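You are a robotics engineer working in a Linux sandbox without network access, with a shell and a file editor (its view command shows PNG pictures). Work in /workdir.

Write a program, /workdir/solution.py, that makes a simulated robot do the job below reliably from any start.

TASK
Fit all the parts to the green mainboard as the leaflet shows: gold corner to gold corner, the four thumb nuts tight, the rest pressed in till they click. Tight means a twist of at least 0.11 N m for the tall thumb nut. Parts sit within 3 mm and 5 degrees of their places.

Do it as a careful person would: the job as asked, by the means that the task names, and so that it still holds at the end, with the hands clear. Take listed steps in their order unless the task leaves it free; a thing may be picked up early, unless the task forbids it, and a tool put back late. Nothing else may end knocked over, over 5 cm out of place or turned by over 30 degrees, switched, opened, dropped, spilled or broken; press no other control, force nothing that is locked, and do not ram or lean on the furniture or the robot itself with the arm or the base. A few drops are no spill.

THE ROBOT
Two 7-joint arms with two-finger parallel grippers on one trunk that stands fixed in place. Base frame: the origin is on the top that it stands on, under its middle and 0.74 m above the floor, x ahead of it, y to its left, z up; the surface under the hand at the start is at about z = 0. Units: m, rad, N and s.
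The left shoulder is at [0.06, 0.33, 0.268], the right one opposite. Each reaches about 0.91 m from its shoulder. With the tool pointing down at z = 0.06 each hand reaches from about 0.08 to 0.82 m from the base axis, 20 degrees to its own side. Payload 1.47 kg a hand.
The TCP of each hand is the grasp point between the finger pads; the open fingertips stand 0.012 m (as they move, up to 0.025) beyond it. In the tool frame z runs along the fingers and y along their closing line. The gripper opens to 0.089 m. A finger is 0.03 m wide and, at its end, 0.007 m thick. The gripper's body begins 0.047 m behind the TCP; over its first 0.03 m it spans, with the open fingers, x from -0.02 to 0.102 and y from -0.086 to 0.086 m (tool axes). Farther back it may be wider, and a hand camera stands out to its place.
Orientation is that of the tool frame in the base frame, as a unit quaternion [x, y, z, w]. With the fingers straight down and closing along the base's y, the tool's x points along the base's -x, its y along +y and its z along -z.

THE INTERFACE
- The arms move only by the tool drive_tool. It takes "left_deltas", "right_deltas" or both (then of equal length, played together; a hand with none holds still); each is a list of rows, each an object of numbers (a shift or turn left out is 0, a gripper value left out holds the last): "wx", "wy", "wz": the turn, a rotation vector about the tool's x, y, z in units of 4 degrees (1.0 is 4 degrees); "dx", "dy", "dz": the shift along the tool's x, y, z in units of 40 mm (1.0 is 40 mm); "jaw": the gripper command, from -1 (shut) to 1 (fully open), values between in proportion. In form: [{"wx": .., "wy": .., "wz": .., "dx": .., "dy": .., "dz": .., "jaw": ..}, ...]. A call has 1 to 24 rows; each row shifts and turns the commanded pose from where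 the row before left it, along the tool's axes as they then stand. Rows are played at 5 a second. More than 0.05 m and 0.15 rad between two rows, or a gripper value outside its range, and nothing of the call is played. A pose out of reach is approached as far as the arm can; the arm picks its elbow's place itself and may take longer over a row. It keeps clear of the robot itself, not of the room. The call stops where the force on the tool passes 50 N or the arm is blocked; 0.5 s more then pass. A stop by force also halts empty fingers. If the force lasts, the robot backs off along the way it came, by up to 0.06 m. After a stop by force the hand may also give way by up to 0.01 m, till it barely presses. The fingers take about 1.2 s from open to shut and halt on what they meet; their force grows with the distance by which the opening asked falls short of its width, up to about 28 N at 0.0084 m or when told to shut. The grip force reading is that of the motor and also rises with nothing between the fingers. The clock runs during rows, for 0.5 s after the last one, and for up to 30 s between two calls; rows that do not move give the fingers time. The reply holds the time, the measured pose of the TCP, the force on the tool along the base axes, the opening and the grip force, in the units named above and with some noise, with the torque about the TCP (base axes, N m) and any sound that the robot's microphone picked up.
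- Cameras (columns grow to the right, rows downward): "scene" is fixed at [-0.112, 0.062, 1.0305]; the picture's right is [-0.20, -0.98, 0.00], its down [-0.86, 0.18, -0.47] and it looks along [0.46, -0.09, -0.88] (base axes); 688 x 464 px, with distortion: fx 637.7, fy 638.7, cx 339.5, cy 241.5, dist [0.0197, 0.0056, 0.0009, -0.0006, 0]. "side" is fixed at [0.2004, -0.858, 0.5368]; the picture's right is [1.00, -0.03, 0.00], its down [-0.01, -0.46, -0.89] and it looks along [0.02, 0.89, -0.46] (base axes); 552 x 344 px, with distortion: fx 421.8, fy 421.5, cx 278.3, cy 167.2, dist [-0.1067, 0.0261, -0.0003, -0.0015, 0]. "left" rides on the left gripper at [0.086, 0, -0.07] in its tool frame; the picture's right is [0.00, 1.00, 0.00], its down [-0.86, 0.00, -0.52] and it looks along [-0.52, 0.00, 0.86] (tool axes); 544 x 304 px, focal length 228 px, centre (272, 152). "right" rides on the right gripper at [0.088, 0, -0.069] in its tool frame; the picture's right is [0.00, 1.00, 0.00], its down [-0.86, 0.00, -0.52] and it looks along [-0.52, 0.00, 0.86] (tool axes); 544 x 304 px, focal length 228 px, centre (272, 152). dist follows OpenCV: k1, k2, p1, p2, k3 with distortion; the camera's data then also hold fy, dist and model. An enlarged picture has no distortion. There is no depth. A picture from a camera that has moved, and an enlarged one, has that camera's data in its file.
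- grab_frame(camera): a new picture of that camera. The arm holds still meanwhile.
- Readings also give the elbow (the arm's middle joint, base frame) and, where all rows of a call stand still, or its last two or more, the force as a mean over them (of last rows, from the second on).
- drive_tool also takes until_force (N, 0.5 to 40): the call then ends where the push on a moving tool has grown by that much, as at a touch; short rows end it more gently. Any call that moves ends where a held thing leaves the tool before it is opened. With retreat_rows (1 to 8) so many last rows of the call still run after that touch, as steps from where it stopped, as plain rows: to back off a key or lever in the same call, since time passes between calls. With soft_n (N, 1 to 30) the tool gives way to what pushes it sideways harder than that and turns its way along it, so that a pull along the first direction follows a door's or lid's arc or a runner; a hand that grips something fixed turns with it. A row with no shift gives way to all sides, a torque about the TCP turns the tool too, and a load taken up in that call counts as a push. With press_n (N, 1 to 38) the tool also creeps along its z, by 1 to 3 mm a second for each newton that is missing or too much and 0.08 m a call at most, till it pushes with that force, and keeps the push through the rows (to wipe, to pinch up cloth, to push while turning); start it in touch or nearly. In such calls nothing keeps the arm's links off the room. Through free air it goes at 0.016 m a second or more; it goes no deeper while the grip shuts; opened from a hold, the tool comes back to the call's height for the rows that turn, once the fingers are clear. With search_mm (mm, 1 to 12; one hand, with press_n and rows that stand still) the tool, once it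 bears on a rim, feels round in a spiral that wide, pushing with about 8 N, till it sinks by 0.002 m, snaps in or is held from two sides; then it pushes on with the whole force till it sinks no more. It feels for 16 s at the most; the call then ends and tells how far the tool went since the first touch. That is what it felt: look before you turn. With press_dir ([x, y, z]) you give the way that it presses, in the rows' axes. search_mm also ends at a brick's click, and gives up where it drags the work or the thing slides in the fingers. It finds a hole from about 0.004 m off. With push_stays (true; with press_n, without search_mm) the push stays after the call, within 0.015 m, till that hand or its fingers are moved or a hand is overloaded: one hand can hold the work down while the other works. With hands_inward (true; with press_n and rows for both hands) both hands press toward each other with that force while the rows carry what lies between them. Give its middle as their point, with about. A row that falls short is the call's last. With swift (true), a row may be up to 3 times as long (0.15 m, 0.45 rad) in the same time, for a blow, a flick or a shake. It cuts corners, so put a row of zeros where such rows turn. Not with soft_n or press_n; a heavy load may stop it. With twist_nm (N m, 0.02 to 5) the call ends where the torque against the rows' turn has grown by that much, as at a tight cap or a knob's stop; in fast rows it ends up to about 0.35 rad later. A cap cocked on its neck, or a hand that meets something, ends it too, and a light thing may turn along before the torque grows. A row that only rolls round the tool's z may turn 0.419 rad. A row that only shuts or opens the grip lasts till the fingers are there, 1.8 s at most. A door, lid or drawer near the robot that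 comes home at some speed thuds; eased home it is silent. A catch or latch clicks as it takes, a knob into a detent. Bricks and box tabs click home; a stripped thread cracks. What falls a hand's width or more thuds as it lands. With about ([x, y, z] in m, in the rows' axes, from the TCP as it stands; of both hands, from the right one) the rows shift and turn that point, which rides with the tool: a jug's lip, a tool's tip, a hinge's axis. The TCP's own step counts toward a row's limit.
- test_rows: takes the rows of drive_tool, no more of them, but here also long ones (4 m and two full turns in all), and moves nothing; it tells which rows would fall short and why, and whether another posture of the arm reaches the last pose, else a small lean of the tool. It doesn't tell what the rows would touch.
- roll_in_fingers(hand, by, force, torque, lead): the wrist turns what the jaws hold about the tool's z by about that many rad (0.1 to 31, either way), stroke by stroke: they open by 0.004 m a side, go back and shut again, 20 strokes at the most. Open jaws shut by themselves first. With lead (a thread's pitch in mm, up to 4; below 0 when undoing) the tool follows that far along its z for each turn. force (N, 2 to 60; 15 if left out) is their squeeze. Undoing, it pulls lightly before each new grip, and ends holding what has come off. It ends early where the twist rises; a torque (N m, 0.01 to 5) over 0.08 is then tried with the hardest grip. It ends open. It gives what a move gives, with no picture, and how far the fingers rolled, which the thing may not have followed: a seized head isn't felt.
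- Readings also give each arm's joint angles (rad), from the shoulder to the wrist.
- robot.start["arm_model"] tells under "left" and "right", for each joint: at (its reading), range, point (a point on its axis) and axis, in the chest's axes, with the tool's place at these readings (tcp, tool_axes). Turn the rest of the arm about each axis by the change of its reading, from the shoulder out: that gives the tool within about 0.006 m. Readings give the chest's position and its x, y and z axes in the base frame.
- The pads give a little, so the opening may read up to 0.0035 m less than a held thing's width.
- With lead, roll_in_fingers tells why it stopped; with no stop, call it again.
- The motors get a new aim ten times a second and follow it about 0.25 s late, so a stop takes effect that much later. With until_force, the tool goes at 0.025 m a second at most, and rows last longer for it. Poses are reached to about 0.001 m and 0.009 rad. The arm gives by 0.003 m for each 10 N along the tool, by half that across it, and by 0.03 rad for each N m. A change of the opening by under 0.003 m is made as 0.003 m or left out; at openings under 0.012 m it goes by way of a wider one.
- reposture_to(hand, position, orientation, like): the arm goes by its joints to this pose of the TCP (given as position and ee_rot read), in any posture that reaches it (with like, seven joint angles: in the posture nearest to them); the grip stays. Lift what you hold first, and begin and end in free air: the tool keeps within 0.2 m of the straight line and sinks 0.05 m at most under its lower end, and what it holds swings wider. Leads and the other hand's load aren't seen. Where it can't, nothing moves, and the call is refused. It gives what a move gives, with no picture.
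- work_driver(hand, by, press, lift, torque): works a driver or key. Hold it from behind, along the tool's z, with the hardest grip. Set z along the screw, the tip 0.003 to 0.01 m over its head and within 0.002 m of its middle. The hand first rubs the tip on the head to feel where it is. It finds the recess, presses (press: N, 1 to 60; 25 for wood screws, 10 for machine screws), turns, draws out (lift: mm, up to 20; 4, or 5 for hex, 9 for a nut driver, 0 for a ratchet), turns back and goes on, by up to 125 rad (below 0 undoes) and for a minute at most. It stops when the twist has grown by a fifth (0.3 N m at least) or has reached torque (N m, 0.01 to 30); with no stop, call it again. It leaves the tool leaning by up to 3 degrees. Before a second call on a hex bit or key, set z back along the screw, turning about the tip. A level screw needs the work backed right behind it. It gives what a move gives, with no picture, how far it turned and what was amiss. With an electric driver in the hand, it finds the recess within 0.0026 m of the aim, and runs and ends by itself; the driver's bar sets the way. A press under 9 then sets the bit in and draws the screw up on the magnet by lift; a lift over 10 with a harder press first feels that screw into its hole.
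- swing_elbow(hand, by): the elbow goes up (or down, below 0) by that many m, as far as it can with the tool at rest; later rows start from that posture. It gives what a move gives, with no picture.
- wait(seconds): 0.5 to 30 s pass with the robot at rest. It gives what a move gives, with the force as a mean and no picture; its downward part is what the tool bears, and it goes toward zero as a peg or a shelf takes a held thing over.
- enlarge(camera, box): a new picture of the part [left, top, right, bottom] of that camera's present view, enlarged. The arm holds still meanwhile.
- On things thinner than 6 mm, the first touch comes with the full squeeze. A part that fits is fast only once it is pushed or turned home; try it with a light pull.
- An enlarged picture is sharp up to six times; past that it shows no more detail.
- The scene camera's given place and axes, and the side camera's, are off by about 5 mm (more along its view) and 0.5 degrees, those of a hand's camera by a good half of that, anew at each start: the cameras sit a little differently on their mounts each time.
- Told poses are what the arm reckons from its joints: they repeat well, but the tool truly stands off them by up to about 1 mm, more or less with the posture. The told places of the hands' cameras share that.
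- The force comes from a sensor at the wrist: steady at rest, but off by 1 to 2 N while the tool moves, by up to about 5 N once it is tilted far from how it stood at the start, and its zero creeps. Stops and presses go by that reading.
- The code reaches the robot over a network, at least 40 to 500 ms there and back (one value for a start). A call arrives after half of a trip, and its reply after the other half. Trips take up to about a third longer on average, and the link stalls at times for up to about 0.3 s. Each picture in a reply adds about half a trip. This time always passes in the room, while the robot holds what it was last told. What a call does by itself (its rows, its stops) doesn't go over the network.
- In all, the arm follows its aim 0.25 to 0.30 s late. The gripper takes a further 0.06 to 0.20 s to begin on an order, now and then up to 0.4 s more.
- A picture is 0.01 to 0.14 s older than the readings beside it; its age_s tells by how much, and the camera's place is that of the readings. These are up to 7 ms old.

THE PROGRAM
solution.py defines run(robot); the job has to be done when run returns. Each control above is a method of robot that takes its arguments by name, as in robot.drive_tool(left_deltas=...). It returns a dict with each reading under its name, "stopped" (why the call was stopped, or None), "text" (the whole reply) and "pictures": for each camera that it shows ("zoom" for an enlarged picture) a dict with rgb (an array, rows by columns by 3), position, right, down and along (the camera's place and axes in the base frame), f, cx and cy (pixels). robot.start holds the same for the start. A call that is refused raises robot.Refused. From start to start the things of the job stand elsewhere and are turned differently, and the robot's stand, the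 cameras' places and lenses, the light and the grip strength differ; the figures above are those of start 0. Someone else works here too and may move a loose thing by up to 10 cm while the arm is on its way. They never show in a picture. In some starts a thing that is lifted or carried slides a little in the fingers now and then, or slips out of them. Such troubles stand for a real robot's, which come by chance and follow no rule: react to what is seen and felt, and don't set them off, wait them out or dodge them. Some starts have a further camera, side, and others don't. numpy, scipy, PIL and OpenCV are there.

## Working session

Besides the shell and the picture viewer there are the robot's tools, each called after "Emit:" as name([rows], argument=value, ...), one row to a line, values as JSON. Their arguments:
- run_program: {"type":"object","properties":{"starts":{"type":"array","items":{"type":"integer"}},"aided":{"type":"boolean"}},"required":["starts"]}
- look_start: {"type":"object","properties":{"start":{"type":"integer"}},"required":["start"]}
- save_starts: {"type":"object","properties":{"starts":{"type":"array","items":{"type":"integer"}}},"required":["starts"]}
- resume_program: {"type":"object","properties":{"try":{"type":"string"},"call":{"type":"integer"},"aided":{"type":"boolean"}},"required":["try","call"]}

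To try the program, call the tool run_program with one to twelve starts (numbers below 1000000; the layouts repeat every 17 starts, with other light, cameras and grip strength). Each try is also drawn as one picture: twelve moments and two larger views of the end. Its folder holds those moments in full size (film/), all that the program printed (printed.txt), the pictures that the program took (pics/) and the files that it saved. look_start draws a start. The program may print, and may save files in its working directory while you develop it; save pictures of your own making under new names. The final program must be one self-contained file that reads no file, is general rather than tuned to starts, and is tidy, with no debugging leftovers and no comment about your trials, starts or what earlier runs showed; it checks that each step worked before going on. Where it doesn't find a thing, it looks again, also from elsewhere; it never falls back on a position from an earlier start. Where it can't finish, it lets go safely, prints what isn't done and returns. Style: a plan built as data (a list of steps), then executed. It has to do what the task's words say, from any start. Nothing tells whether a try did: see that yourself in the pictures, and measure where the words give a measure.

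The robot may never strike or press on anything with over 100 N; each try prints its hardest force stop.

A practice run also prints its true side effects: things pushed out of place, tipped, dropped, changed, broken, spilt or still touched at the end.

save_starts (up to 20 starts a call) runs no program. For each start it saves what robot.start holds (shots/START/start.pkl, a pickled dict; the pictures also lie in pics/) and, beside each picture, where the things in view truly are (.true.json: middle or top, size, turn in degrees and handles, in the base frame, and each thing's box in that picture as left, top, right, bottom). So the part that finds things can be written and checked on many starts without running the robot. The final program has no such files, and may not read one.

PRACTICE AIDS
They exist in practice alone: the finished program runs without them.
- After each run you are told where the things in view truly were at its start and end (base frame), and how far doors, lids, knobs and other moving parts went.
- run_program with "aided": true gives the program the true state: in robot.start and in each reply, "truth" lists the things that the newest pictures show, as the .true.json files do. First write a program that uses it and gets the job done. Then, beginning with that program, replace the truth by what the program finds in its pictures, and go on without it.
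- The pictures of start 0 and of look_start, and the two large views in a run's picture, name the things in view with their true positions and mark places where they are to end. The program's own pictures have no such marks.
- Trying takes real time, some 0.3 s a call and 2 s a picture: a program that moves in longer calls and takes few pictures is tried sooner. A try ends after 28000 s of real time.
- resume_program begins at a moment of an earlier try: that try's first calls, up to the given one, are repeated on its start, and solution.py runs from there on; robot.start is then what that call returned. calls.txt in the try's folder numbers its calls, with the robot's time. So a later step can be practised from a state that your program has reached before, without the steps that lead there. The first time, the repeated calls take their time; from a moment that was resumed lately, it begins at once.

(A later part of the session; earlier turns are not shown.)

```bash
cd /workdir && cat src/70_grasps.py
```

```text
# ---------------------------------------------------------------------------
# Choosing how to hold a part
# ---------------------------------------------------------------------------

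MOST_LEAN = {"lay": 16, "press": 16, "click": 46, "screw": 46}
HAND_OVER_COST, MOVING_COST = 3.0, 7.0


@dataclass(eq=False)
class Approach:
    """Grasps that share one attitude R of the tool, in the part's frame.

    The part takes up the span between the jaws; if they come askew it may turn and give way
    down to the least width. For each grasp there is the TCP's place, the cost of its weakness,
    and how far off the part's upright axis the pads bear.
    """
    R: np.ndarray
    span: float
    least: float
    places: np.ndarray
    costs: np.ndarray
    levers: np.ndarray

    @property
    def askew(self):
        return self.span > self.least + 0.01

    def feelers(self, width, which):
        """For each of these grasps, the points of the fingers that are likeliest to meet something."""
        return self.places[which, None] + finger_points(width) @ self.R.T


@dataclass
class Grasp:
    """G is the tool's pose in the part's frame.

    For each of the sites that it was chosen for, it has the arm's posture and the opening
    with which the jaws come or go.
    """
    cost: float
    hand: Hand
    approach: Approach
    G: np.ndarray
    sites: list
    joints: list
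    openings: list

    @property
    def span(self):
        return self.approach.span


def lattice(*ticks):
    return np.stack(np.meshgrid(*ticks), -1).reshape(-1, len(ticks))


def lean(R):
    """The angle of the tool's z from straight down."""
    return np.degrees(np.arccos(np.clip(-R[2, 2], -1, 1)))


def opening_for(span, margin):
    return float(np.clip(span + 2 * margin, 13.0, FULL_OPENING))


@lru_cache(None)
def finger_points(width):
    w, t = width / 2, tip(width)
    return np.vstack([lattice(np.linspace(-PAD_HALF, PAD_HALF, 5), [-w - 7, -w, w, w + 7], [t]),
                      lattice([-PAD_HALF, PAD_HALF], [-w - 3.5, w + 3.5], t - np.array([8, 18, 30, 41])),
                      lattice([-8, 8], [-w - 13.5, w + 13.5], [t - 8])])


def flat_approaches(kind, solid, axis, skew):
    """The approaches to one pair of faces of a solid, from all round, turned by the skew."""
    grip = Shape([solid])
    plane, half = np.delete(np.eye(3), axis, 0), np.delete(grip.half[0], axis)
    edge, across = (half < 1) | [grip.round[0], False], np.eye(3)[axis] * grip.half[0]
    face = lattice(*([0.0] if is_edge else np.linspace(-h, h, 21) for h, is_edge in zip(half, edge)))
    inside = np.where(edge, 99, half - np.abs(face)).min(1)
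    steps = np.clip(half / 5, 1.0, 6.0)
    tips = lattice(*(s * np.arange(-((h + 17) // s), (h + 17) // s + 1) for h, s in zip(half, steps)))
    y = skew[:, axis]
    span, face = 2 * np.abs(y) @ grip.half[0], grip.mid[0] + face @ plane
    tips, t = grip.mid[0] + tips @ plane @ skew.T, tip(span)
    pads = lattice(np.linspace(-1, 1, 6) * (PAD_HALF + 1.5), [-span / 2 - 1, span / 2 + 1],
                   t + 1.5 - np.r_[0:30:2.5, 30:70:7])
    for angle in np.radians(np.arange(0, 360, 15)):
        z = skew @ (np.cos(angle) * plane[0] + np.sin(angle) * plane[1])
        R = np.stack([np.cross(y, z), y, z], 1)
        depth, aside = ((tips @ e)[:, None] - face @ e for e in (z, R[:, 0]))
        within = np.minimum(np.minimum(depth, 41 - depth) - abs(across @ z),
                            PAD_HALF - np.abs(aside) - abs(across @ R[:, 0]))
        bite = 2 * np.minimum(within, inside).max(1)
        keep = np.flatnonzero((bite > 2.9) & (depth.max(1) < t + 40))
        keep = keep[kind.body.nearness((tips[keep] - t * z)[:, None] + pads @ R.T, 1.0).min(1) > 0.9]
        share = (within[keep] > 0) / (within[keep] > 0).sum(1, keepdims=True)
        middle = share @ face
        spread = np.sqrt(np.abs(share @ dot(face, face) - dot(middle, middle))) + 1
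        costs = ((5 / bite[keep]) ** 2 + np.abs(dot(share, aside[keep])) / 40 + dot(share, depth[keep]) / 20
                 + kind.mass * length(middle - kind.body.centre) / spread)
        if len(keep):
            yield Approach(R, span, grip.extent[axis], tips[keep] - t * z, costs, length(middle[:, :2]))


@lru_cache(None)
def approaches(kind, askew=0):
    """All the ways to hold a part of this kind, with the jaws square or so many degrees askew."""
    found = []
    for rank, (solid, axis) in enumerate(kind.grips):
        spins = [rotation(Z, a) for a in range(0, 180 if solid[7] else 1, 15)]
        axes = [e for e in np.delete(np.eye(3), axis, 0) if not (solid[7] and e[2])]
        skews = [rotation(e, a) for e in axes for a in (-askew, askew)] if askew else [np.eye(3)]
        flat = [a for skew in skews for a in flat_approaches(kind, solid, axis, skew)]
        for a, S, flip in itertools.product(flat, spins, (0, 180)):
            found.append(replace(a, R=S @ a.R @ rotation(Z, flip), places=a.places @ S.T,
                                 costs=a.costs + 0.15 * rank))
    return found


def crowding(fixed, loose=3.0):
    """The cost of passing at these gaps by things that are fixed and by things that can yield."""
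    cost = 0.25 * np.maximum(2.5 - fixed, 0) ** 2 + 0.2 * np.maximum(3 - loose, 0) ** 2
    return np.where((fixed > 0.2) & (loose > -4), cost + 3 * np.maximum(1 - fixed, 0), np.inf)


class Site:
    """A pose T of a part, and what it costs to have the fingers round the part there."""

    def __init__(self, bench, parts, T, margins, arms):
        self.parts, self.T, self.margins, self.arms, self.estimates = parts, T, margins, arms, {}
        self.fixed = bench.things(parts + bench.loose())
        self.loose = [(p.kind.body, p.pose) for p in bench.loose() if p not in parts]

    def arm(self, hand, approach):
        """The hand's posture for the approach and its cost, if it can come there."""
        T = self.T @ pose(approach.R, approach.places[approach.costs.argmin()])
        key = (hand, *(T[:3, :3] + 0.00123).round(2).ravel())
        if key not in self.arms:
            found = hand.posture(T, tool=NO_TOOL, partner=hand.other.shoulder)
            tool = gripper(opening_for(approach.span, self.margins[0])).balls
            reached = found and hand.gate(T @ shift(z=-STANDOFF), found[0], -T[:3, 2], tool, hand.other.shoulder)
            self.arms[key] = (found[0], found[1] / 2) if reached else (None, np.inf)
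        return self.arms[key]

    def rough(self, approach, which=slice(None)):
        """A quick estimate of the cost for each of these grasps of the approach."""
        if approach not in self.estimates:
            up = self.T[2, :3]
            low = self.T[2, 3] + approach.places @ up + (gripper(approach.span).wire @ (up @ approach.R)).min()
            self.estimates[approach] = costs = crowding(low)
            above = np.isfinite(costs)
            if above.any():
                points = apply(self.T, approach.feelers(opening_for(approach.span, self.margins[-1]), above))
                costs[above] += crowding(*(nearness(points, things, 3.0).min(1) for things in (self.fixed, self.loose)))
        return self.estimates[approach][which]

    def cost(self, width, T):
        fixed = gap(gripper(width), T, self.fixed)
        return float(crowding(fixed, gap(gripper(width), T, self.loose) if fixed > 0 else 0))

    def exact(self, G, span):
        """The cost of the grasp G with the opening that suits it best, and that opening."""
        T, best = self.T @ G, (np.inf, 0.0)
        shut = self.cost(span, T)
        for rank, margin in enumerate(self.margins):
            opening, cost, tightness = opening_for(span, margin), shut, 0.4 * rank ** 2
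            for back in (0, 15, 40):
                if cost + tightness < best[0]:
                    cost = max(cost, self.cost(opening, T @ shift(z=-back)))
            best = min(best, (cost + tightness, opening))
        return best


class Sharing:
    """What it costs to have the fingers round a part that the other hand holds too, by G."""

    def __init__(self, G, span):
        self.G, self.span = G, span

    def arm(self, hand, approach):
        """The cost of the two grippers' bodies being close."""
        G = pose(approach.R, approach.places[approach.costs.argmin()])
        own, other = (moved_balls(T, gripper(20))[gripper(20).balls[:, 2] < -60] for T in (G, self.G))
        room = apart(own[:, :3], own[:, 3], other[:, :3], other[:, 3])
        return None, max(30 - room, 0) / 20 if room > 0 else np.inf

    def rough(self, approach, which):
        return crowding(np.minimum(*(
            nearness(approach.feelers(approach.span + own, which), [(fingers(self.span + 10 - own), self.G)], 4.0).min(1)
            for own in (0, 10))) - 1)

    def exact(self, G, span):
        least = 4.0
        for back, (A, a, B, b) in itertools.product((0, 20), ((G, span, self.G, self.span), (self.G, self.span, G, span))):
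            if least > 1:
                least = gap(gripper(opening_for(a, 5)), A @ shift(z=-back), [(gripper(b), B)], least)
        return float(crowding(least - 1)), opening_for(span, 5)


def grasping(hand, approach, costs, sites):
    """The option of using one of the approach's grasps at all of these sites."""
    for site in sites:
        yield costs.min()
        costs = costs + site.arm(hand, approach)[1]
        yield costs.min()
        which = np.flatnonzero(costs < costs.min() + 6)
        which = which[::1 + len(which) // 150] if isinstance(site, Sharing) else which
        before, costs = costs, np.full(len(costs), np.inf)
        costs[which] = before[which] + site.rough(approach, which)

    def in_full(i):
        G, cost, openings = pose(approach.R, approach.places[i]), costs[i], []
        for site in sites:
            yield cost
            extra, opening = site.exact(G, approach.span)
            cost, openings = cost + extra, openings + [opening]
        yield cost
        yield Grasp(cost, hand, approach, G, sites, [site.arm(hand, approach)[0] for site in sites], openings)

    yield from best_first(in_full(i) for i in np.argsort(costs)[:6])


def seats(bench, step):
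    """The poses in which the part is in its place."""
    ways = step.kind.symmetry or 12
    return [bench.board @ shift(*step.seat) @ turn(Z, 360 * k / ways) for k in range(ways)]


def seat_sites(bench, parts, step):
    arms = {}
    return [Site(bench, parts, T, (4.5, 2.5), arms) for T in seats(bench, step)]


def seating_costs(approach, step, leeway=0):
    """What each of the approach's grasps costs for putting the part into its socket."""
    angle = lean(approach.R)
    return approach.costs + approach.levers / 12 + (
        (angle / 30) ** 2 if angle < MOST_LEAN[step.fastening] + leeway else np.inf)


def upright_grasps(hand, step, sites):
    """For each depth, the best upright grasps with which the hand can seat the part, and their costs."""
    for a in approaches(step.kind):
        if lean(a.R) < 1:
            site = min(sites, key=lambda s: s.arm(hand, a)[1])
            costs = seating_costs(a, step) + site.rough(a) + site.arm(hand, a)[1]
            depths = a.places[:, 2].round(1)
            for depth in np.unique(depths[costs < costs.min() + 2])[::-2]:
                i = np.where(depths == depth, costs, np.inf).argmin()
                yield costs[i], Sharing(pose(a.R, a.places[i]), a.span)


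def plan_pick(bench, parts, step, whim, limit=22.0):
    """The best grasp for picking one of the parts up, so that one hand or the other can seat it.

    Failing that, it is a grasp with which to move the part to a better place.
    Whim is how far chance has a say, so that what has failed is not just done again.
    """
    sites = [Site(bench, [part], part.pose, (6.0, 3.5, 2.0), {}) for part in parts]
    sockets = seat_sites(bench, parts, step)
    takers = lru_cache(None)(lambda hand: list(upright_grasps(hand.other, step, sockets)))

    def passing(hand, site, a, costs):
        yield costs.min()
        yield from best_first(grasping(hand, a, costs + cost, [site, sharing]) for cost, sharing in takers(hand)
                              if abs(a.R[:, 1] @ sharing.G[:3, 1]) % 0.999 < 0.01)

    def picking(site, a):
        base = 0.8 * (lean(site.T[:3, :3] @ a.R) / 45) ** 2 + whim * bench.rng.random()
        direct, indirect, moving = (base + costs for costs in (
            seating_costs(a, step), a.costs + HAND_OVER_COST, a.costs + MOVING_COST))
        cheapest = moving if a.askew else np.minimum(direct, indirect)
        yield cheapest.min()
        yield (cheapest + site.rough(a)).min()
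        options = [grasping(hand, a, moving, [site]) for hand in bench.hands]
        for hand in bench.hands * (not a.askew):
            options += [grasping(hand, a, direct, [site, socket]) for socket in sockets]
            options += [passing(hand, site, a, indirect)]
        yield from best_first(options)

    def coming(askew):
        extra = askew / 20
        yield (MOVING_COST + extra) * (askew > 0)
        yield from best_first(picking(site, replace(a, costs=a.costs + extra))
                              for site in sites for a in approaches(step.kind, askew)
                              if lean(site.T[:3, :3] @ a.R) < 76)

    return choose(map(coming, (0, 12, 24, 36)), limit)


def plan_seating(hand, step):
    """How the hand can seat its part as it holds it now, if it can."""
    G = inverse(hand.hold)
    held = Approach(G[:3, :3], hand.span, hand.span, G[None, :3, 3], np.zeros(1), np.zeros(1))
    return choose(grasping(hand, held, seating_costs(held, step, 8), [site])
                  for site in seat_sites(hand.bench, [hand.held], step))


def plan_taking(giver, step):
    """The best grasp with which the other hand can take the part over and seat it."""
    sharing, sites = Sharing(inverse(giver.hold), giver.span), seat_sites(giver.bench, [giver.held], step)
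    return choose(grasping(giver.other, a, seating_costs(a, step), [sharing, site])
                  for a in approaches(step.kind) if lean(a.R) < MOST_LEAN[step.fastening] for site in sites)
```

```bash
cd /workdir && cat src/80_handling.py src/85_fitting.py
```

```text
# ---------------------------------------------------------------------------
# Picking parts up, handing them over and putting them down
# ---------------------------------------------------------------------------

def frame_size(kind):
    return max(85.0, 1.5 * kind.shape.radius + 30)


def clarity(part, T, views, others):
    """How well the pictures bear out what they show of the part, which the fingers may half hide."""
    edges, colours, seen = judge(part.kind.shape, T, views, others)
    return edges * np.sqrt(colours) * min(1.0, seen / 0.25)


def confirm(hand, part):
    """Take a last look at the part before reaching for it."""
    shape, others = part.kind.shape, hand.bench.things([part])
    view = photograph(hand.bench, hand, part.centre, frame_size(part.kind))
    T = fit(shape, part.pose, [view], (0.8, 0.8, 0.3, 1, 1, 1), (1.5, 1.0, 0.6, 0.4), others)
    change = apply(T, shape.centre) - part.centre
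    say('CONFIRM', f'{clarity(part, T, [view], others):.2f}', np.array(judge(shape, T, [view], others)), change)  # DEV
    if judge(shape, T, [view], others)[2] > 0.25:
        if clarity(part, T, [view], others) < PLAUSIBLE or length(change) > 3:
            hand.bench.lose(part)
            raise Setback(f"the {part.kind.name} is no longer as it was seen")
        part.pose = shift(*change[:2]) @ part.pose


def close_on(hand, part, grasp):
    """Slide the open fingers round the part and take it.

    If it is only to be moved, any firm hold will do.
    """
    T, least, casual = part.pose @ grasp.G, grasp.approach.least, len(grasp.sites) == 1
    if hand.advance(T):
        hand.set_opening(0)
        if (0.6 * least if casual else least - 3.5) < hand.width < grasp.span + 2.5 + 5 * casual:
            x, _, z = (inverse(hand.pose) @ T)[:3, 3]
            hand.held, hand.hold = part, shift(x, 0, z) @ inverse(grasp.G)
            hand.span = hand.width if casual else grasp.span
            return
        part.misses += hand.width < 2
    hand.let_go(grasp.openings[0])
    if part.misses > 1 and part is not hand.other.held:
        hand.bench.lose(part, mirage=True)
    raise Setback(f"the fingers did not get round the {part.kind.name}")


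def pick_up(grasp):
    hand, site = grasp.hand, grasp.sites[0]
    part, hover = site.parts[0], site.T @ grasp.G @ shift(z=-STANDOFF)
    hand.set_opening(grasp.openings[0])
    hand.enter(hover, grasp.joints[0], -hover[:3, 2])
    hand.advance(hover)
    confirm(hand, part)
    close_on(hand, part, grasp)
    hand.slide(shift(z=14) @ hand.aim, step=3.0, rest=0)
    open_above = all(gap(shape, shift(z=z) @ T, site.fixed) > 0.5 for z in (15, 35, 55)
                     for shape, T in ((gripper(grasp.span), hand.pose), (part.kind.body, part.pose)))
    hand.withdraw(30, Z if open_above else None)


def inspect(hand, views, thorough):
    """Tell from the pictures how the hand holds its part."""
    part, others = hand.held, hand.bench.things([hand.held])
    shape, pivot = part.kind.shape, hand.pose @ shift(z=tip(hand.span) - 6)
    play = (2.2, 0.8, 2.2, 2, 6, 3)
    T = fit(shape, part.pose, views, play, (2.0, 1.3, 0.8, 0.5), others, pivot)
    first = clarity(part, T, views, others)  # DEV
    if thorough or clarity(part, T, views, others) < SURE:
        T = polish(shape, T, views, others, hand.bench.rng, play, pivot=pivot)[1]
    if clarity(part, T, views, others) < SURE:
        T = polish(shape, T, views, others, hand.bench.rng, (6, 0.8, 6, 2, 18, 8), 40, pivot)[1]
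    T = fit(shape, T, views, play, (0.6, 0.4, 0.35), others, pivot, 400)
    say('INSPECT', f'{first:.2f} {clarity(part, T, views, others):.2f}', [np.array(judge(shape, T, [v], others)) for v in views], 'moved', apply(inverse(pivot) @ T @ inverse(part.pose), pivot[:3, 3]), np.degrees(pivot[:3, :3].T @ rotvec(T[:3, :3] @ part.pose[:3, :3].T)), bf(T), NN[0])  # DEV
    if clarity(part, T, views, others) < PLAUSIBLE:
        raise Setback(f"the {part.kind.name} cannot be made out in the fingers")
    part.pose, hand.hold = T, inverse(hand.pose) @ T


def both_views(bench, part):
    return [photograph(bench, hand, part.centre, frame_size(part.kind)) for hand in bench.hands]


def meeting(giver, grasp):
    """Where to hold the part for the other hand's grasp: its pose M, and both arms' postures."""
    bench, taker, own = giver.bench, giver.other, inverse(giver.hold)
    across = unit(own[:3, 2] - grasp.G[:3, 2]) * (1 if giver.side == "left" else -1)
    level = Rotation.align_vectors([-Y], [across])[0].as_matrix()
    tool = gripper(grasp.openings[0]).balls

    def meeting_at(x, y, z, yaw, roll):
        R = rotation(Z, yaw) @ rotation(Y, roll) @ level
        M = pose(R, (x, y, z)) @ shift(*-giver.held.kind.body.centre)
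        over_board = TRAY.distance(apply(inverse(bench.board), (x, y, 20))) < 30
        cost = (sum((lean(M @ G) / 70) ** 2 for G in (own, grasp.G)) + abs(yaw) / 150 + abs(y) / 500
                + z / 300 + 0.8 * over_board + 0.3 * bench.rng.random())
        yield cost
        first = giver.posture(M @ own, partner=taker.shoulder, room=CLEARANCE)
        yield cost + first[1] / 2 if first else np.inf
        T, partner = M @ grasp.G, giver.balls(first[0])
        second = taker.posture(T, None, tool, giver.balls(first[0], NO_TOOL), CLEARANCE)
        gate = second and taker.gate(T @ shift(z=-STANDOFF), second[0], -T[:3, 2], tool, partner)
        cost += (first[1] + second[1]) / 2 if gate else np.inf
        for effort, extra in ((0, 0.0), (30, 0.5)):
            yield cost + extra
            if giver.route(first[0], effort, taker.shoulder) and taker.route(gate[1], effort, partner):
                yield SimpleNamespace(cost=cost + extra, M=M, giver=first[0], taker=second[0])

    best = choose(itertools.starmap(meeting_at, itertools.product(
        (260, 360), (-220, -110, 0, 110, 220), (150, 230), (-30, 0, 30), range(0, 360, 30))), 7.0)
    if best is None:
        raise Setback("the hands cannot meet")
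    say('MEET', f'{best.cost:.1f}', bf(best.M))  # DEV
    return best


def hand_over(giver, step, grasp):
    """Pass the part to the other hand."""
    bench, taker, part = giver.bench, giver.other, giver.held
    taker.stand_by()
    taker.set_opening(grasp.openings[0])
    place = meeting(giver, grasp)
    giver.enter(place.M @ inverse(giver.hold), place.giver, Z)
    hover = part.pose @ grasp.G @ shift(z=-STANDOFF)
    taker.enter(hover, place.taker, -hover[:3, 2])
    inspect(giver, both_views(bench, part), True)
    grasp = choose([grasping(taker, grasp.approach, seating_costs(grasp.approach, step),
                             [Sharing(inverse(giver.hold), giver.span), grasp.sites[1]])])
    if grasp is None:
        raise Setback(f"the {part.kind.name} has shifted in the fingers")
    taker.advance(part.pose @ grasp.G @ shift(z=-35))
    inspect(giver, both_views(bench, part), False)
    close_on(taker, part, grasp)
    giver.let_go(opening_for(giver.span, 5))
    giver.stand_by()


def put_down(hand):
    """Lay the part down on a free and level patch of the bench."""
    bench, part = hand.bench, hand.held
    body, things = part.kind.body, bench.things([part])
    upright = hand.pose if lean(hand.pose) < 55 else turn(X, 180)
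    disc = lattice(*[np.linspace(-1, 1, 9)] * 2) * (body.radius + 40)

    def laying(spot, level, yaw, cost):
        yield cost
        T = pose(rotation(Z, yaw) @ upright[:3, :3])
        points = np.vstack([apply(T @ hand.hold, body.wire), apply(T, fingers(hand.span).wire)])
        T[:3, 3] = spot - np.r_[apply(T @ hand.hold, body.centre)[:2], points[:, 2].min() - level - 1]
        above = shift(z=5) @ T
        room = min(gap(body, above @ hand.hold, things, 5.0), gap(gripper(hand.span + 16), above, things, 5.0))
        yield cost + 5 - room if room > 2 else np.inf
        found = hand.posture(shift(z=30) @ T, partner=hand.other.shoulder)
        if found:
            yield SimpleNamespace(cost=cost + 5 - room + found[1], T=T, joints=found[0])

    options = []
    for spot in apply(bench.board, lattice(np.arange(-280, 456, 35), np.arange(-230, 111, 34), [0])):
        level, points = bench.level(spot), spot + np.c_[disc, 0 * disc[:, 0]]
        if spot[0] > 150 and level < 20:
            blocked = nearness(points + (level + 6) * Z, things, 5.0) < 5
            edge = MAT.distance(apply(inverse(bench.board), points + 5 * Z)) * (level > 0) > 0
            weight = 1 / (length(disc) + 15) ** 2
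            cost = 10 * weight @ (blocked | edge) / weight.sum() + length(spot - part.centre) / 800
            options += [laying(spot, level, yaw, cost + abs(yaw) / 400) for yaw in range(-135, 181, 45)]
    best = choose(options)
    if best is None:
        raise Setback(f"no place to put the {part.kind.name} down")
    say('LAY', f'{best.cost:.1f}', bf(best.T))  # DEV
    hand.enter(shift(z=30) @ best.T, best.joints, Z)
    hand.advance(shift(z=12) @ best.T)
    hand.advance(shift(z=-8) @ best.T, step=2.0, until_force=3.0)
    hand.let_go(opening_for(hand.span, 8))


def fetch(bench, step, whim):
    """Find a part for the step and pick it up."""
    if bench.traces or not bench.loose(step.kind):
        search(bench, lambda: bench.missing(step.kind) == 0)
    parts = bench.loose(step.kind)
    if not parts:
        raise Setback(f"the {step.kind.name} is not to be found")
    grasp = len(parts) > 1 and plan_pick(bench, parts, step, whim)
    part = grasp.sites[0].parts[0] if grasp else parts[bench.rng.integers(len(parts))]
    hand = grasp.hand if grasp else nearer_hand(bench, part.centre)
    hand.other.stand_by()
    examine(hand, part)
    if in_socket(bench, part, step):
        part.step = step
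        return
    grasp = plan_pick(bench, [part], step, whim)
    if grasp is None:
        raise Setback(f"the fingers cannot get at the {part.kind.name}")
    say('PICK', grasp.hand.side, f'c{grasp.cost:.1f}', [type(s).__name__ for s in grasp.sites], f'tilt {lean(part.pose @ grasp.G):.0f}/{lean(grasp.G):.0f}', grasp.span, grasp.openings, apply(grasp.G, [0, 0, tip(grasp.span)]))  # DEV
    pick_up(grasp)
    if len(grasp.sites) == 1:
        put_down(grasp.hand)
        raise Setback(f"the {part.kind.name} had to be moved to a place with more room")
# ---------------------------------------------------------------------------
# Putting parts into their sockets, and fastening them
# ---------------------------------------------------------------------------

TIGHT = 0.18
THREAD_PITCH = 0.8


def socket_depth(step):
    return step.kind.mouth - step.seat[2]


def misfit(bench, part, step):
    """How far the part is from its place: sideways, upward, and in degrees."""
    seat = min(seats(bench, step), key=lambda T: angle_between(T, part.pose))
    offset = part.pose[:3, 3] - seat[:3, 3]
    angle = angle_between(seat, part.pose) if step.kind.symmetry else lean(-part.pose)
    return length(offset[:2]), offset[2], angle


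def in_socket(bench, part, step):
    aside, high, angle = misfit(bench, part, step)
    return aside < 3 and -3 < high < max(socket_depth(step) - 1.5, 3.0) and angle < 12


def board_views(bench, part):
    """Both hands' pictures of the part, squared up with the board round it."""
    views, pivot = both_views(bench, part), shift(*part.pose[:2, 3], PCB_TOP)
    for view in views:
        T = fit(BOARD, bench.board, [view], (0.8, 0.8, 0.6, 0.15, 0.15, 0.15), (1.5, 1.0, 0.6, 0.4),
                [(p.kind.body, p.pose) for p in bench.parts], pivot, 2000)
        say('ANCHOR', apply(bench.board @ inverse(T), pivot[:3, 3]) - pivot[:3, 3], f'{angle_between(T, bench.board):.2f}')  # DEV
        view.T = bench.board @ inverse(T) @ view.T
    return views


def watch(hand, part, seat, joints):
    """Have the other hand's camera watch the part from the side as it goes down to the seat."""
    body = part.kind.body
    points = shuffled(body.wire[body.wire[:, 2] < body.low[2] + 16])[:20]
    target = np.vstack([apply(part.pose, points), apply(shift(z=8) @ seat, points)])
    find_view(hand.other, target, frame_size(part.kind), [hand.pose @ LENS], 55, [part], 260.0,
              hand.balls_at(hand.joints, joints))


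def push(hand, forces, floor):
    """Push down ever harder, to the floor at most, till there is a click; tell whether there was.

    A loaded arm gives way outward from its base, so the push leans toward the base.
    """
    clicks = hand.bench.clicks
    inward = unit((SHOULDER[hand.side] - hand.pose[:3, 3]) * [1, 1, 0])
    for force in forces:
        if hand.bench.clicks == clicks:
            way = 0.25 * force * inward - (max(hand.pose[2, 3] - floor, 0) + 0.7 * force + 3) * Z
            hand.slide(shift(*way) @ hand.aim, step=0.8, until_force=force)
            if distance(hand.aim, hand.pose) > 2:
                hand.slide(hand.pose, step=4.0)
    return hand.bench.clicks > clicks


def insert(grasp, step):
    """Bring the held part into its socket, push it home if it is to click, and let go."""
    hand, site, depth = grasp.hand, grasp.sites[0], socket_depth(step)
    bench, part, seat = hand.bench, hand.held, site.T

    def over(height, aside=(0, 0)):
        return shift(*aside, height) @ seat @ inverse(hand.hold)

    hand.enter(over(depth + 15), grasp.joints[0], Z)
    watch(hand, part, seat, grasp.joints[0])
    inspect(hand, both_views(bench, part), True)
    cost, opening = site.exact(inverse(hand.hold), hand.span)
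    say('SEAT', cost, opening)  # DEV
    if angle_between(over(0), hand.pose) > 15:
        raise Setback(f"the {part.kind.name} has turned in the fingers")
    hand.advance(shift(z=(part.pose[2, 3] - seat[2, 3])) @ over(0))
    clicks = bench.clicks
    for attempt in range(5):
        hand.advance(over(depth + 4))
        inspect(hand, board_views(bench, part), attempt > 0)
        aside = bench.rng.normal(0, 0.2 * attempt, 2)
        hand.advance(over(depth + 2, aside), step=1.0)
        hand.advance(over(-6, aside), step=0.8, until_force=6.0)
        say('DOWN', np.array(misfit(bench, part, step)), bf(part.pose), depth)  # DEV
        if step.fastening == "click":
            forces = (15, 22, 29)[:2 + (attempt > 1)]
            part.fast = bench.clicks > clicks or push(hand, forces, over(0)[2, 3])
            say('PUSHED', part.fast, np.array(misfit(bench, part, step)))  # DEV
            if part.fast:
                break
            inspect(hand, board_views(bench, part), True)
        if misfit(bench, part, step)[1] < max(depth - 2.2, 2.8):
            break
    else:
        hand.withdraw(20, Z)
        raise Setback(f"the {part.kind.name} does not go in")
    part.step = step
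    hand.let_go(opening or opening_for(hand.span, 2.5))


def deliver(bench, step):
    """Take the part that a hand holds to its socket, by way of the other hand if need be."""
    for _ in range(2):
        hand = next(h for h in bench.hands if h.held)
        grasp = plan_seating(hand, step)
        if grasp:
            return insert(grasp, step)
        grasp = plan_taking(hand, step)
        if grasp is None:
            break
        say('TAKE', f'c{grasp.cost:.1f} tilt {lean(grasp.G):.0f}', grasp.span, apply(grasp.G, [0, 0, tip(grasp.span)]))  # DEV
        hand_over(hand, step, grasp)
    put_down(next(h for h in bench.hands if h.held))
    raise Setback(f"the {step.kind.name} has been put down, to be taken anew")


def come_over(bench, part, span, depth):
    """Bring a hand over the seated part, upright; the hand, and its pose with the tips so deep."""
    body, seat = part.kind.body, seats(bench, part.step)[0]
    top = max(s[5] for s in body.solids if s[0] < 0 < s[1] and s[2] < 0 < s[3])
    seat = min(seats(bench, part.step), key=lambda T: angle_between(T, part.pose)) if part.kind.symmetry else seat
    site = Site(bench, [part], shift(z=misfit(bench, part, part.step)[1]) @ seat, (5.0,), {})
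    long_way = np.eye(3)[body.extent[:2].argmax()]
    options = []
    for yaw, hand in itertools.product(range(0, 360, 30), bench.hands):
        R = rotation(Z, yaw) @ rotation(X, 180)
        a = Approach(R, span, span, np.array([[0, 0, top - depth + tip(span)]]), np.zeros(1), np.zeros(1))
        options.append(grasping(hand, a, a.costs + (span == 0) * (1 - abs(R[:, 1] @ long_way)), [site]))
    grasp = choose(options)
    if grasp is None:
        raise Setback(f"no hand can get at the seated {part.kind.name}")
    hand, T = grasp.hand, site.T @ grasp.G
    hand.set_opening(span and grasp.openings[0])
    hand.enter(shift(z=depth + 15) @ T, grasp.joints[0], Z)
    return hand, T


def press_home(bench, part):
    """Press on the part with the shut fingers till it clicks."""
    hand, T = come_over(bench, part, 0.0, 0.0)
    clicks = bench.clicks
    hand.advance(shift(z=4) @ T)
    hand.advance(shift(z=-8) @ T, step=0.8, until_force=5.0)
    clicked = bench.clicks > clicks or push(hand, (15, 24, 34), T[2, 3] - max(misfit(bench, part, part.step)[1], 0))
    say('PRESSED', clicked, (inverse(T) @ hand.pose)[:3, 3])  # DEV
    hand.withdraw(STANDOFF, Z)
    return hand, clicked


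def screw_down(bench, part):
    """Turn the nut till it is tight."""
    hand, T = come_over(bench, part, 20.0, 11.0)
    stops = []
    for _ in range(6 * hand.advance(T)):
        reply = bench.call("roll_in_fingers", hand=hand.side, by=25.0, torque=TIGHT, lead=THREAD_PITCH)
        hand.settle(reply, hand.pose)
        stops.append("torque asked" in (reply["stopped"] or ""))
        if stops[-2:] == [True, True] or reply["stopped"] and not stops[-1]:
            break
    hand.withdraw(STANDOFF, Z)
    return hand, stops[-2:] == [True, True]


def check(bench, part):
    """See that the part is still in its socket; tell how far it stands above its place."""
    shape, others, views = part.kind.shape, bench.things([part]), board_views(bench, part)
    seat = min(seats(bench, part.step), key=lambda T: angle_between(T, part.pose))
    fits = [fit(shape, T, views, (1, 1, 1.5, 2, 2, 2), (1.5, 1.0, 0.6, 0.4), others) for T in (seat, part.pose)]
    part.pose = max(fits, key=lambda T: clarity(part, T, views, others))
    if clarity(part, part.pose, views, others) < SURE:
        part.pose = polish(shape, part.pose, views, others, bench.rng)[1]
    aside, high, angle = misfit(bench, part, part.step)
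    say('CHECK', part.kind.name, f'{clarity(part, part.pose, views, others):.2f}', bf(part.pose), np.array([aside, high, angle]), part.fast, NN[0])  # DEV
    if clarity(part, part.pose, views, others) < PLAUSIBLE or not in_socket(bench, part, part.step):
        part.step, part.fast = None, False
        raise Setback(f"the {part.kind.name} does not sit in its place")
    return high if aside < 2.2 and angle < 4 else np.inf


def fasten(bench, part):
    """Make sure that the part is in its place, and fast.

    A part that does not click under the full push, and is right down, has clicked before.
    """
    fastening = part.step.fastening
    for attempt in range(4):
        high = check(bench, part)
        if high < 1.4 and (part.fast or fastening == "lay") or high < 0.8 and attempt and fastening != "screw":
            part.fast = True
            return
        if attempt < 3:
            hand, part.fast = (screw_down if fastening == "screw" else press_home)(bench, part)
            watch(hand, part, part.pose, hand.joints)
    raise Setback(f"the {part.kind.name} does not go home")
```

```bash
cd /workdir && grep -h -B3 "refused" runs/019_*/log.txt | cut -c1-330; cat /tmp/m.py; cat ed.py; for i in 11 13; do tail -12 runs/019_start$i/printed.txt | cut -c1-300; done
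```

```text
[651|79] TAKE c1.1 tilt 0 15.0 [ 1.5  0.  44.4]
[653|79]    . r [ 708.9 -130.4  399.3] e [ 0.4 -0.1 -0.7] 0.3 F [-0.3  0.5 -0.4] w24.8 q [-0.6 -0.6 -0.3  2.1 -0.2  1.7  0.2]  
[653|80] MEET 2.8 [199.9  21.1 121.6] r[36.5 36.5 96.3]
[653|80] SETBACK the robot refused reposture_to: it found no way there; nothing moved 84
[653|80] TAKE c1.1 tilt 0 15.0 [ 1.5  0.  44.4]
[656|80]    . r [ 708.8 -130.4  399.5] e [ 0.3 -0.1 -0.5] 0.3 F [-0.4  0.4 -0.4] w24.8 q [-0.6 -0.6 -0.3  2.1 -0.2  1.7  0.2]  
[656|81] MEET 2.9 [199.9  21.1 121.6] r[36.5 36.5 96.3]
[656|82] SETBACK the robot refused reposture_to: it found no way there; nothing moved 84
--
[524|96] LAY 3.9 [ 394.6 -104.1   34. ] r[151.3 -61.2   5.1]
[529|99]    . r [ 698.5 -229.9  400.3] e [-0.1  0.2  0.3] 0.2 F [0.4 0.1 0.2] w24.4 q [-0.2 -0.9 -0.7  2.  -0.6  1.9  0.7]  
[532|100]    . l [324.3 -85.5 584.1] e [-0.5  0.   0.1] 0.4 F [-0.2  0.2 -0.8] w52.0 q [ 0.7  0.5  1.2  0.7 -0.4  1.6 -1.2]  
[532|100] SETBACK the robot refused reposture_to: it found no way there; nothing moved 81
--
[218|58]    . l [51.1 97.5 98.6] e [ 0.4  0.5 -0.1] 0.2 F [ 0.1 -0.3  0. ] w10.0 q [ 0.8  0.1 -0.2  2.3  0.   0.7 -0.9]  
[218|60] VIEW right 3.9 2
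[224|60]    . r [416.9 -12.  526.5] e [-0.2 -0.4 -0.5] 0.2 F [-0.2 -0.1  0.1] w28.9 q [-0.5 -0.5  0.2  1.6 -2.8 -1.5  1.4]  
[224|60] SETBACK the robot refused reposture_to: it found no way there; nothing moved 35
exec(open('lib.py').read())
F=pickle.load(open('v/feat.pkl','rb'))
def base(f,col): return f['e']*np.sqrt(col)*min(1,f['seen']/.6)*f['bulk']
def arith(f): c=np.array(list(f['cols'].values())).reshape(-1,2); return c[:,0].sum()/(c[:,1].sum()+.5)
def geo_(f,p=.5,eps=.04):
    c=np.array(list(f['cols'].values())).reshape(-1,2); w=c[:,1]**p
    if w.sum()==0: return 0
    return np.exp(w@np.log(eps+(1-eps)*c[:,0]/(c[:,1]+1e-9))/w.sum())*c[:,1].sum()/(c[:,1].sum()+.5)
def report(name,fn):
    print(name)
    for k,kind in enumerate(KINDS):
        t=np.sort([fn(f) for f in F if f['k']==k and f['true']]); fa=np.sort([max([fn(f) for f in F if f['k']==k and not f['true'] and f['st']==st],default=0) for st in range(17,34)])[::-1]
        print(f'  {kind.name[:8]:8} true',(100*t[:4]).round().astype(int),'med',int(100*np.median(t)),' false',(100*fa[:4]).round().astype(int))
if __name__=='__main__':
    report('now',lambda f:base(f,arith(f)))
    report('geo',lambda f:base(f,geo_(f)))
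def sub(f,a,b,n=1):
    import glob
    f=glob.glob(f'/workdir/src/{f}*')[0] if not f.endswith('.py') else f
    s=open(f).read(); assert a in s,(f,a); open(f,'w').write(s.replace(a,b) if n==0 else s.replace(a,b,n))
def between(f,a,b,new):
    import glob
    f=glob.glob(f'/workdir/src/{f}*')[0]
    s=open(f).read(); i=s.index(a); j=s.index(b,i) if b else len(s); open(f,'w').write(s[:i]+new+s[j:])
setback: the security module slipped out of the fingers
setback: the beeper does not go home
setback: the beeper does not go home
setback: the beeper does not go home
setback: the robot refused reposture_to: it found no way there; nothing moved
setback: the robot refused reposture_to: it found no way there; nothing moved
failed [14] clock 863.6 cpu 107
setback: the security module had to be moved to a place with more room
setback: the robot refused reposture_to: it found no way there; nothing moved
setback: the security module slipped out of the fingers
failed [12] clock 535.5 cpu 89
```

```bash
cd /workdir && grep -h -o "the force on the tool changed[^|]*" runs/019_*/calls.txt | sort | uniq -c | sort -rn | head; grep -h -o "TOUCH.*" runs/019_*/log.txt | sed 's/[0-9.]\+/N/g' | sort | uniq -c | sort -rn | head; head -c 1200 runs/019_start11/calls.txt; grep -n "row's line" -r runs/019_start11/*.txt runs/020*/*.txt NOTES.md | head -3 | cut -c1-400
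```

```text
    149 TOUCH 
     29 TOUCH heard: snap
     26 TOUCH hardest press of base, trunk or arm so far: N N|stops so far: N
      8 TOUCH (hand on the other arm) 
      3 TOUCH heard: snap|hardest press of base, trunk or arm so far: N N|stops so far: N
1 1.1 s drive_tool
2 2.4 s drive_tool
3 6.2 s reposture_to
4 10.0 s reposture_to
5 10.2 s enlarge
6 14.5 s reposture_to
7 14.7 s enlarge
8 18.6 s reposture_to
9 18.8 s enlarge
10 22.5 s reposture_to
11 22.6 s enlarge
12 24.7 s reposture_to
13 24.9 s enlarge
14 28.2 s reposture_to
15 28.3 s enlarge
16 31.1 s reposture_to
17 32.9 s reposture_to
18 35.2 s reposture_to
19 37.5 s reposture_to
20 37.6 s enlarge
21 42.5 s reposture_to
22 42.6 s enlarge
23 44.8 s reposture_to
24 45.0 s enlarge
25 49.0 s reposture_to
26 49.2 s enlarge
27 51.5 s reposture_to
28 51.7 s enlarge
29 54.7 s reposture_to
30 57.8 s reposture_to
31 60.1 s enlarge
32 60.8 s enlarge
33 61.0 s enlarge
34 61.3 s enlarge
35 61.6 s enlarge
36 61.9 s enlarge
37 62.2 s enlarge
38 62.5 s enlarge
39 62.8 s enlarge
40 94.4 s reposture_to
41 95.8 s reposture_to
42 97.5 s reposture_to
43 97.7 s enlarge
44 100.4 s reposture_to
45 100.6 s enlarge
46 106.9 s drive_tool
47 109.3 s reposture_to
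48 110.9 s reposture_to
49 113.8 s reposture_to
50 115.3 s reposture_to
51 116.8 s reposture_to
52 117.0 s enlarge
53 121.0 s drive_tool
54 122.3 s drive_tool
55 124.1 s drive_tool
56 125.6 s drive_tool
57 127.7 s drive_tool
58 131.1 s reposturuns/020_start10/printed.txt:3:wall [400.2 513.8 380.3] [-0.2 -0.5 -0.3] [-0.24 -0.3  -0.2   1.91 -0.06  1.53 -0.44] stopped in row 15 (left hand): the force on the tool changed by as much as was asked; the commanded pose now lies on the row's line, as far along as the tool got
```

```bash
cd /workdir && grep -B4 -A1 "hand on the other arm" runs/019_*/log.txt | cut -c1-260 | head -60
```

```text
runs/019_start0/log.txt-[352|69]    . l [-100.6   98.1   73. ] e [-4.2 13.3 -1.2] 28.7 F [-0.1 -0.3 -0.5] w16.0 q [-0.6  0.3  1.2  2.4 -0.5  0.7  1.1] stopped in row 1 (left hand): TOUCH 
runs/019_start0/log.txt-[352|69] ANCHOR [-0.54 -0.38  0.12] 0.02
runs/019_start0/log.txt-[352|69] ANCHOR [-0.26  0.08 -0.31] 0.01
runs/019_start0/log.txt-[352|69] INSPECT 0.68 0.68 [array([0.83, 0.81, 0.86]), array([0.66, 0.85, 0.77])] moved [-0.32 -0.14  0.81] [ 0.23 -1.59 -1.46] [-101.3   89.2   37.5] r[-29.7  -4.9  -1.4] 53
runs/019_start0/log.txt:[359|69]    . l [-96.3  86.6  73.8] e [-0.4  2.2  1. ] 1.3 F [ 0.4 -0.2  0.6] w16.0 q [-0.8  0.3  1.5  2.6 -1.4  0.7  2. ] stopped in row 17 (left hand): TOUCH (hand on the other arm) 
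runs/019_start0/log.txt-[361|69]    . l [-96.1  86.3  72.9] e [-0.2  1.9 15. ] 1.4 F [-1.8  0.7  4.4] w16.0 q [-0.8  0.3  1.5  2.6 -1.4  0.7  2. ] stopped in row 4 (left hand): TOUCH 
runs/019_start0/log.txt-[361|69] DOWN [1.18 8.8  1.42] [-99.8  95.2  37.6] r[-1.4 -0.2  0.1] 6.900000000000002
runs/019_start0/log.txt:[363|69]    . l [-96.1  85.9  71.9] e [ 2.   2.7 21.5] 0.2 F [ 0.2 -0.1  1.8] w16.0 q [-0.8  0.3  1.5  2.6 -1.4  0.7  2. ] stopped in row 7 (left hand): TOUCH (hand on the other arm) 
runs/019_start0/log.txt:[366|69]    . l [-96.4  87.2  71.1] e [ 2.7  5.9 25.6] 0.5 F [1.4 0.8 2.1] w16.0 q [-0.8  0.3  1.5  2.6 -1.4  0.7  2.1] stopped in row 8 (left hand): TOUCH (hand on the other arm) 
runs/019_start0/log.txt:[368|69]    . l [-96.6  87.9  69.7] e [ 3.8  6.8 29.1] 0.5 F [2.9 0.8 3.2] w16.0 q [-0.8  0.3  1.5  2.6 -1.4  0.7  2.1] stopped in row 10 (left hand): TOUCH (hand on the other arm) 
runs/019_start0/log.txt-[368|69] PUSHED False [3.29 5.75 0.71]
runs/019_start0/log.txt-[368|69] ANCHOR [-0.98 -0.18  0.02] 0.03
runs/019_start0/log.txt-[368|69] ANCHOR [-0.36  0.05 -0.46] 0.01
runs/019_start0/log.txt-[368|70] INSPECT 0.62 0.63 [array([0.84, 0.72, 0.87]), array([0.79, 0.44, 0.51])] moved [ 1.25 -0.07 -1.32] [  1.88 -13.    -3.05] [-99.6  93.5  36.6] r[-13.2  -2.9   4. ] 55
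runs/019_start0/log.txt:[372|70]    . l [-96.5  86.7  70.3] e [-0.5  6.  -0.1] 13.0 F [0.8 0.2 0.1] w16.0 q [-0.8  0.3  1.5  2.6 -1.4  0.7  2.1] stopped in row 5 (left hand): TOUCH (hand on the other arm) 
runs/019_start0/log.txt-[372|70] ANCHOR [-0.77 -0.31  0.06] 0.02
--
runs/019_start0/log.txt-[403|71] ANCHOR [-0.94 -0.11  0.02] 0.02
runs/019_start0/log.txt-[403|71] ANCHOR [-0.25  0.24 -0.34] 0.01
runs/019_start0/log.txt-[403|71] INSPECT 0.67 0.65 [array([0.8 , 0.86, 0.84]), array([0.76, 0.46, 0.47])] moved [ 0.25  0.58 -0.13] [-0.57  1.02 -0.89] [-99.6  95.1  37.3] r[-12.1  -3.9  11.9] 61
runs/019_start0/log.txt-[406|71]    . l [-97.8  86.4  67.6] e [0.8 7.7 0.8] 17.8 F [ 3.6 -1.3  3.7] w15.5 q [-0.7  0.2  1.4  2.6 -1.4  0.7  2.1]  
runs/019_start0/log.txt:[408|71]    . l [-97.8  86.3  67.6] e [ 0.8  7.6 15.7] 17.9 F [ 0.7 -0.1  1. ] w15.5 q [-0.7  0.2  1.4  2.6 -1.4  0.7  2.1] stopped in row 3 (left hand): TOUCH (hand on the other arm) 
runs/019_start0/log.txt-[408|71] DOWN [ 1.12  6.99 17.94] [-100.9   93.3   35.8] r[-13.3  -3.   11.7] 6.900000000000002
runs/019_start0/log.txt:[410|71]    . l [-98.2  86.2  67.6] e [ 1.6  3.1 23.2] 0.5 F [0.  0.1 1.7] w15.5 q [-0.7  0.2  1.4  2.6 -1.4  0.7  2.1] stopped in row 6 (left hand): TOUCH (hand on the other arm) 
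runs/019_start0/log.txt:[412|71]    . l [-97.9  86.3  67.4] e [ 3.3  4.7 27.9] 0.3 F [ 0.5 -0.1  0.3] w15.5 q [-0.7  0.2  1.4  2.6 -1.4  0.7  2.1] stopped in row 7 (left hand): TOUCH (hand on the other arm) 
runs/019_start0/log.txt-[415|71]    . l [-97.8  86.2  66.7] e [ 4.   6.  32.1] 0.3 F [ 0.5 -0.4  0.1] w16.0 q [-0.7  0.2  1.4  2.6 -1.4  0.7  2.1] stopped in row 7 (left hand): TOUCH 
```

```bash
cd /workdir && grep -B8 -A3 "refused" runs/019_start11/log.txt | cut -c1-200 | head -24; cat lg.sh; cat fake.py; cat t_dry2.py
```

```text
[642|79] CONFIRM 0.64 [0.65 0.97 0.85] [ 0.22 -0.08 -0.22]
[646|79]    . l [-322.3  115.3   33. ] e [0.1 0.3 0.4] 0.3 F [ 0.  -0.7  0.6] w73.6 q [-0.2  0.1 -0.1  2.5  0.4  0.5 -1.5]  
[648|79]    . l [-322.4  115.3   33.1] e [-0.   0.3  0.5] 0.4 F [-0.1 -0.8  0.9] w62.1 q [-0.2  0.1 -0.1  2.5  0.4  0.5 -1.5]  
[650|79]    . l [-322.   114.3   47.1] e [ 0.4 -0.7  0.5] 0.4 F [ 0.2 -0.8 -0.6] w62.1 q [-0.2  0.1 -0.1  2.5  0.4  0.6 -1.5]  
[651|79]    . l [-322.4  115.    77. ] e [-0.   0.   0.4] 0.3 F [ 0.4 -0.9 -1. ] w62.1 q [-0.2  0.  -0.1  2.5  0.3  0.7 -1.4]  
[651|79] TAKE c1.1 tilt 0 15.0 [ 1.5  0.  44.4]
[653|79]    . r [ 708.9 -130.4  399.3] e [ 0.4 -0.1 -0.7] 0.3 F [-0.3  0.5 -0.4] w24.8 q [-0.6 -0.6 -0.3  2.1 -0.2  1.7  0.2]  
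[653|80] MEET 2.8 [199.9  21.1 121.6] r[36.5 36.5 96.3]
[653|80] SETBACK the robot refused reposture_to: it found no way there; nothing moved 84
[653|80] TAKE c1.1 tilt 0 15.0 [ 1.5  0.  44.4]
[656|80]    . r [ 708.8 -130.4  399.5] e [ 0.3 -0.1 -0.5] 0.3 F [-0.4  0.4 -0.4] w24.8 q [-0.6 -0.6 -0.3  2.1 -0.2  1.7  0.2]  
[656|81] MEET 2.9 [199.9  21.1 121.6] r[36.5 36.5 96.3]
[656|82] SETBACK the robot refused reposture_to: it found no way there; nothing moved 84
[656|83] LAY 3.2 [ 224.7 -144.9   32.6] r[  62.  -157.    -2.7]
[660|83]    . l [-337.1  111.6  106.4] e [-0.3  0.3  0.3] 0.3 F [ 0.1 -0.7 -0.9] w62.1 q [-0.2 -0.  -0.1  2.5  0.3  0.8 -1.4]  
[662|83]    . l [-11.3 110.7 131.7] e [-0.6  0.1  0.9] 0.3 F [ 0.4 -0.9 -0.6] w62.1 q [ 0.4  0.1  0.1  2.2  0.1  1.  -2. ]  
#!/bin/bash
# lg.sh run_start from [to]   compact log between step marks; S=1: only events
sed -n "/===== $2 /,/===== ${3:-end} /p" /workdir/runs/${1%_*}_start${1#*_}/log.txt | sed 's/ q \[[^]]*\]//; s/  */ /g; s/\[ /[/g; s/ \]/]/g; s/array//g; s/stopped in row [0-9]* ([a-z]* hand)://; s/|[0-9]*\]/]/; s/INSPECT \([0-9. ]*\) \[.*moved/INSP \1/; s/ e \[[^]]*\] [0-9.]* F/ F/; s/\.\([] ]\)/\1/g; s/PIN \([a-z ]*\) \[[^]]*\]/PIN \1/' | grep -v -e ' VIEW ' -e ANCHOR | if [ -n "$S" ]; then grep -v '^\[[0-9]*\]  *[lr] .*w[0-9.]* $'; else cat; fi | cut -c1-${W:-170}
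"""kinematic stand-in for the robot, for dry runs"""
exec(open("/workdir/lib.py").read())
class Fake:
    class Refused(Exception): pass
    def __init__(s,st):
        s.start=dict(geo.start(st)); s.start['truth']=truth.things(st); s.q={h:np.array(s.start[h+'_joint angles']) for h in SIDES}; s.w={h:88.7 for h in SIDES}; s.t=0; s.n=0
    def rep(s,**k):
        r=dict(stopped=None,text='',clock=s.t,truth=s.start['truth'],pictures={}); s.n+=1
        for h in SIDES:
            T=link_poses(h,s.q[h])[6]; r.update({h+'_position':T[:3,3]/1000,h+'_ee_rot':Rotation.from_matrix(T[:3,:3]).as_quat(),h+'_joint angles':s.q[h],h+'_grip_width':s.w[h]/1000,h+'_wrist_force':[0,0,0]})
        r.update(k); return r
    def reposture_to(s,hand,position,orientation,like):
        s.t+=1.2+np.abs(s.q[hand]-like).max()*1.5; s.q[hand]=np.array(like); return s.rep()
    def drive_tool(s,**k):
        for h in SIDES:
            if h+'_deltas' in k:
                T=link_poses(h,s.q[h])[6]
                for r in k[h+'_deltas']:
                    T=T@step_pose(np.array([r.get(n,0) for n in ('dx','dy','dz','wx','wy','wz')])*[40,40,40,*np.radians([4,4,4])]); s.t+=.2
                    if 'jaw' in r: s.w[h]=(r['jaw']+1)*44.5
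                q=postures(h,T,720,0.02); s.q[h]=q[((q-s.q[h])**2).sum(1).argmin()]
        return s.rep()
    def enlarge(s,camera,box):
        c=dict(s.start['pictures'][camera])
        if camera in SIDES:
            T=link_poses(camera,s.q[camera])[6]@LENS; c.update(position=T[:3,3]/1000,right=T[:3,0],down=T[:3,1],along=T[:3,2])
        return s.rep(pictures={'zoom':c})
"""dry run of the manipulation with perfect vision: t_dry2.py 'runs/014*' [step indices]"""
exec(open('fake.py').read())
import traceback,io,contextlib
fit=lambda shape,T,*a,**k:T
judge=lambda *a,**k:(.9,.9,.9)
polish=lambda shape,T,*a,**k:(.9,T)
pinpoint=lambda *a,**k:.9
SPAN=[0]; _close=close_on
def close_on(hand,part,g):
    SPAN[0]=g.span; _close(hand,part,g); SPAN[0]=0
    hand.hold=inverse(g.G)
class F2(Fake):
    def drive_tool(s,**k):
        h=[h for h in BB[0].hands if h.side+'_deltas' in k][0]; rows=k[h.side+'_deltas']; stop=None; text=''
        if 'jaw' in rows[0]:
            s.w[h.side]=max((rows[0]['jaw']+1)*44.5,SPAN[0] if rows[0]['jaw']==-1 else 0); s.t+=1.5; return s.rep()
        T=shift(*-h.bias)@h.aim; uf=k.get('until_force',0)
        for r in rows:
            T=T@step_pose(np.array([r.get(n,0) for n in ('dx','dy','dz','wx','wy','wz')])*[40,40,40,*np.radians([4,4,4])]); s.t+=.2
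        if uf>10: return s.rep(stopped='touch',text='heard: snap')
        if uf==6: T[2,3]+=6; stop='touch'
        if uf==5: T[2,3]+=8; stop='touch'
        if uf==3: T[2,3]+=7; stop='touch'
        q=postures(h.side,T,720,0.02)
        if not len(q): raise s.Refused('reach')
        s.q[h.side]=q[((q-s.q[h.side])**2).sum(1).argmin()]
        return s.rep(stopped=stop)
    def roll_in_fingers(s,**k): s.t+=100; return s.rep(stopped='the twist at the wrist rose to the torque asked for')
def one(d):
    st=int(d.split('start')[1]); r=F2(st%17); s=pickle.load(open(glob.glob(d+'/*_end.pkl')[0],'rb'))
    for h in SIDES: r.q[h]=np.array(s['reply'][h+'_joint angles'])
    r.start.update(r.rep(pictures=r.start['pictures'])); b=restore(s,r)
    for h in b.hands: h.aim=h.pose
    out=[]; global say
    def say(*a):
        if a[0] in('PICK','TAKE','SETBACK','MEET') or a[0]=='VIEW' and float(a[2])>4.5: msg.append(' '.join(map(str,a)).replace("'",''))
    for i,step in enumerate(PLAN):
        msg=[]; t=time.process_time(); t0=r.t
        if len(sys.argv)>2 and str(i) not in sys.argv[2:]:
            p=b.loose(step.kind)[0]; p.step=step; p.pose=seats(b,step)[0]; continue
        try:
            with contextlib.redirect_stdout(io.StringIO()): ok=persevere(b,lambda a:fit_part(b,step,a))
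        except Exception: return out+[traceback.format_exc()[-900:]]
        t=time.process_time()-t
        if not ok or t>12 or any('SETB' in m for m in msg) or os.environ.get('ALL'): out.append(f'{st%17:2} {i} {step.kind.name[:6]} {"ok" if ok else "FAILED"} cpu{t:.0f} sim{r.t-t0:.0f} '+' | '.join(msg)[:420])
        if not ok:
            for h in b.hands: h.held=None
            p=([p for p in b.parts if p.step is step]+b.loose(step.kind))[0]; p.step=step; p.pose=seats(b,step)[0]
    return out+[f'{st%17} sim {r.t:.0f} calls {r.n}']
if __name__=='__main__':
    from multiprocessing import Pool
    for r in Pool(2).imap(one,sorted(glob.glob(sys.argv[1]))): print('\n'.join(r))
```

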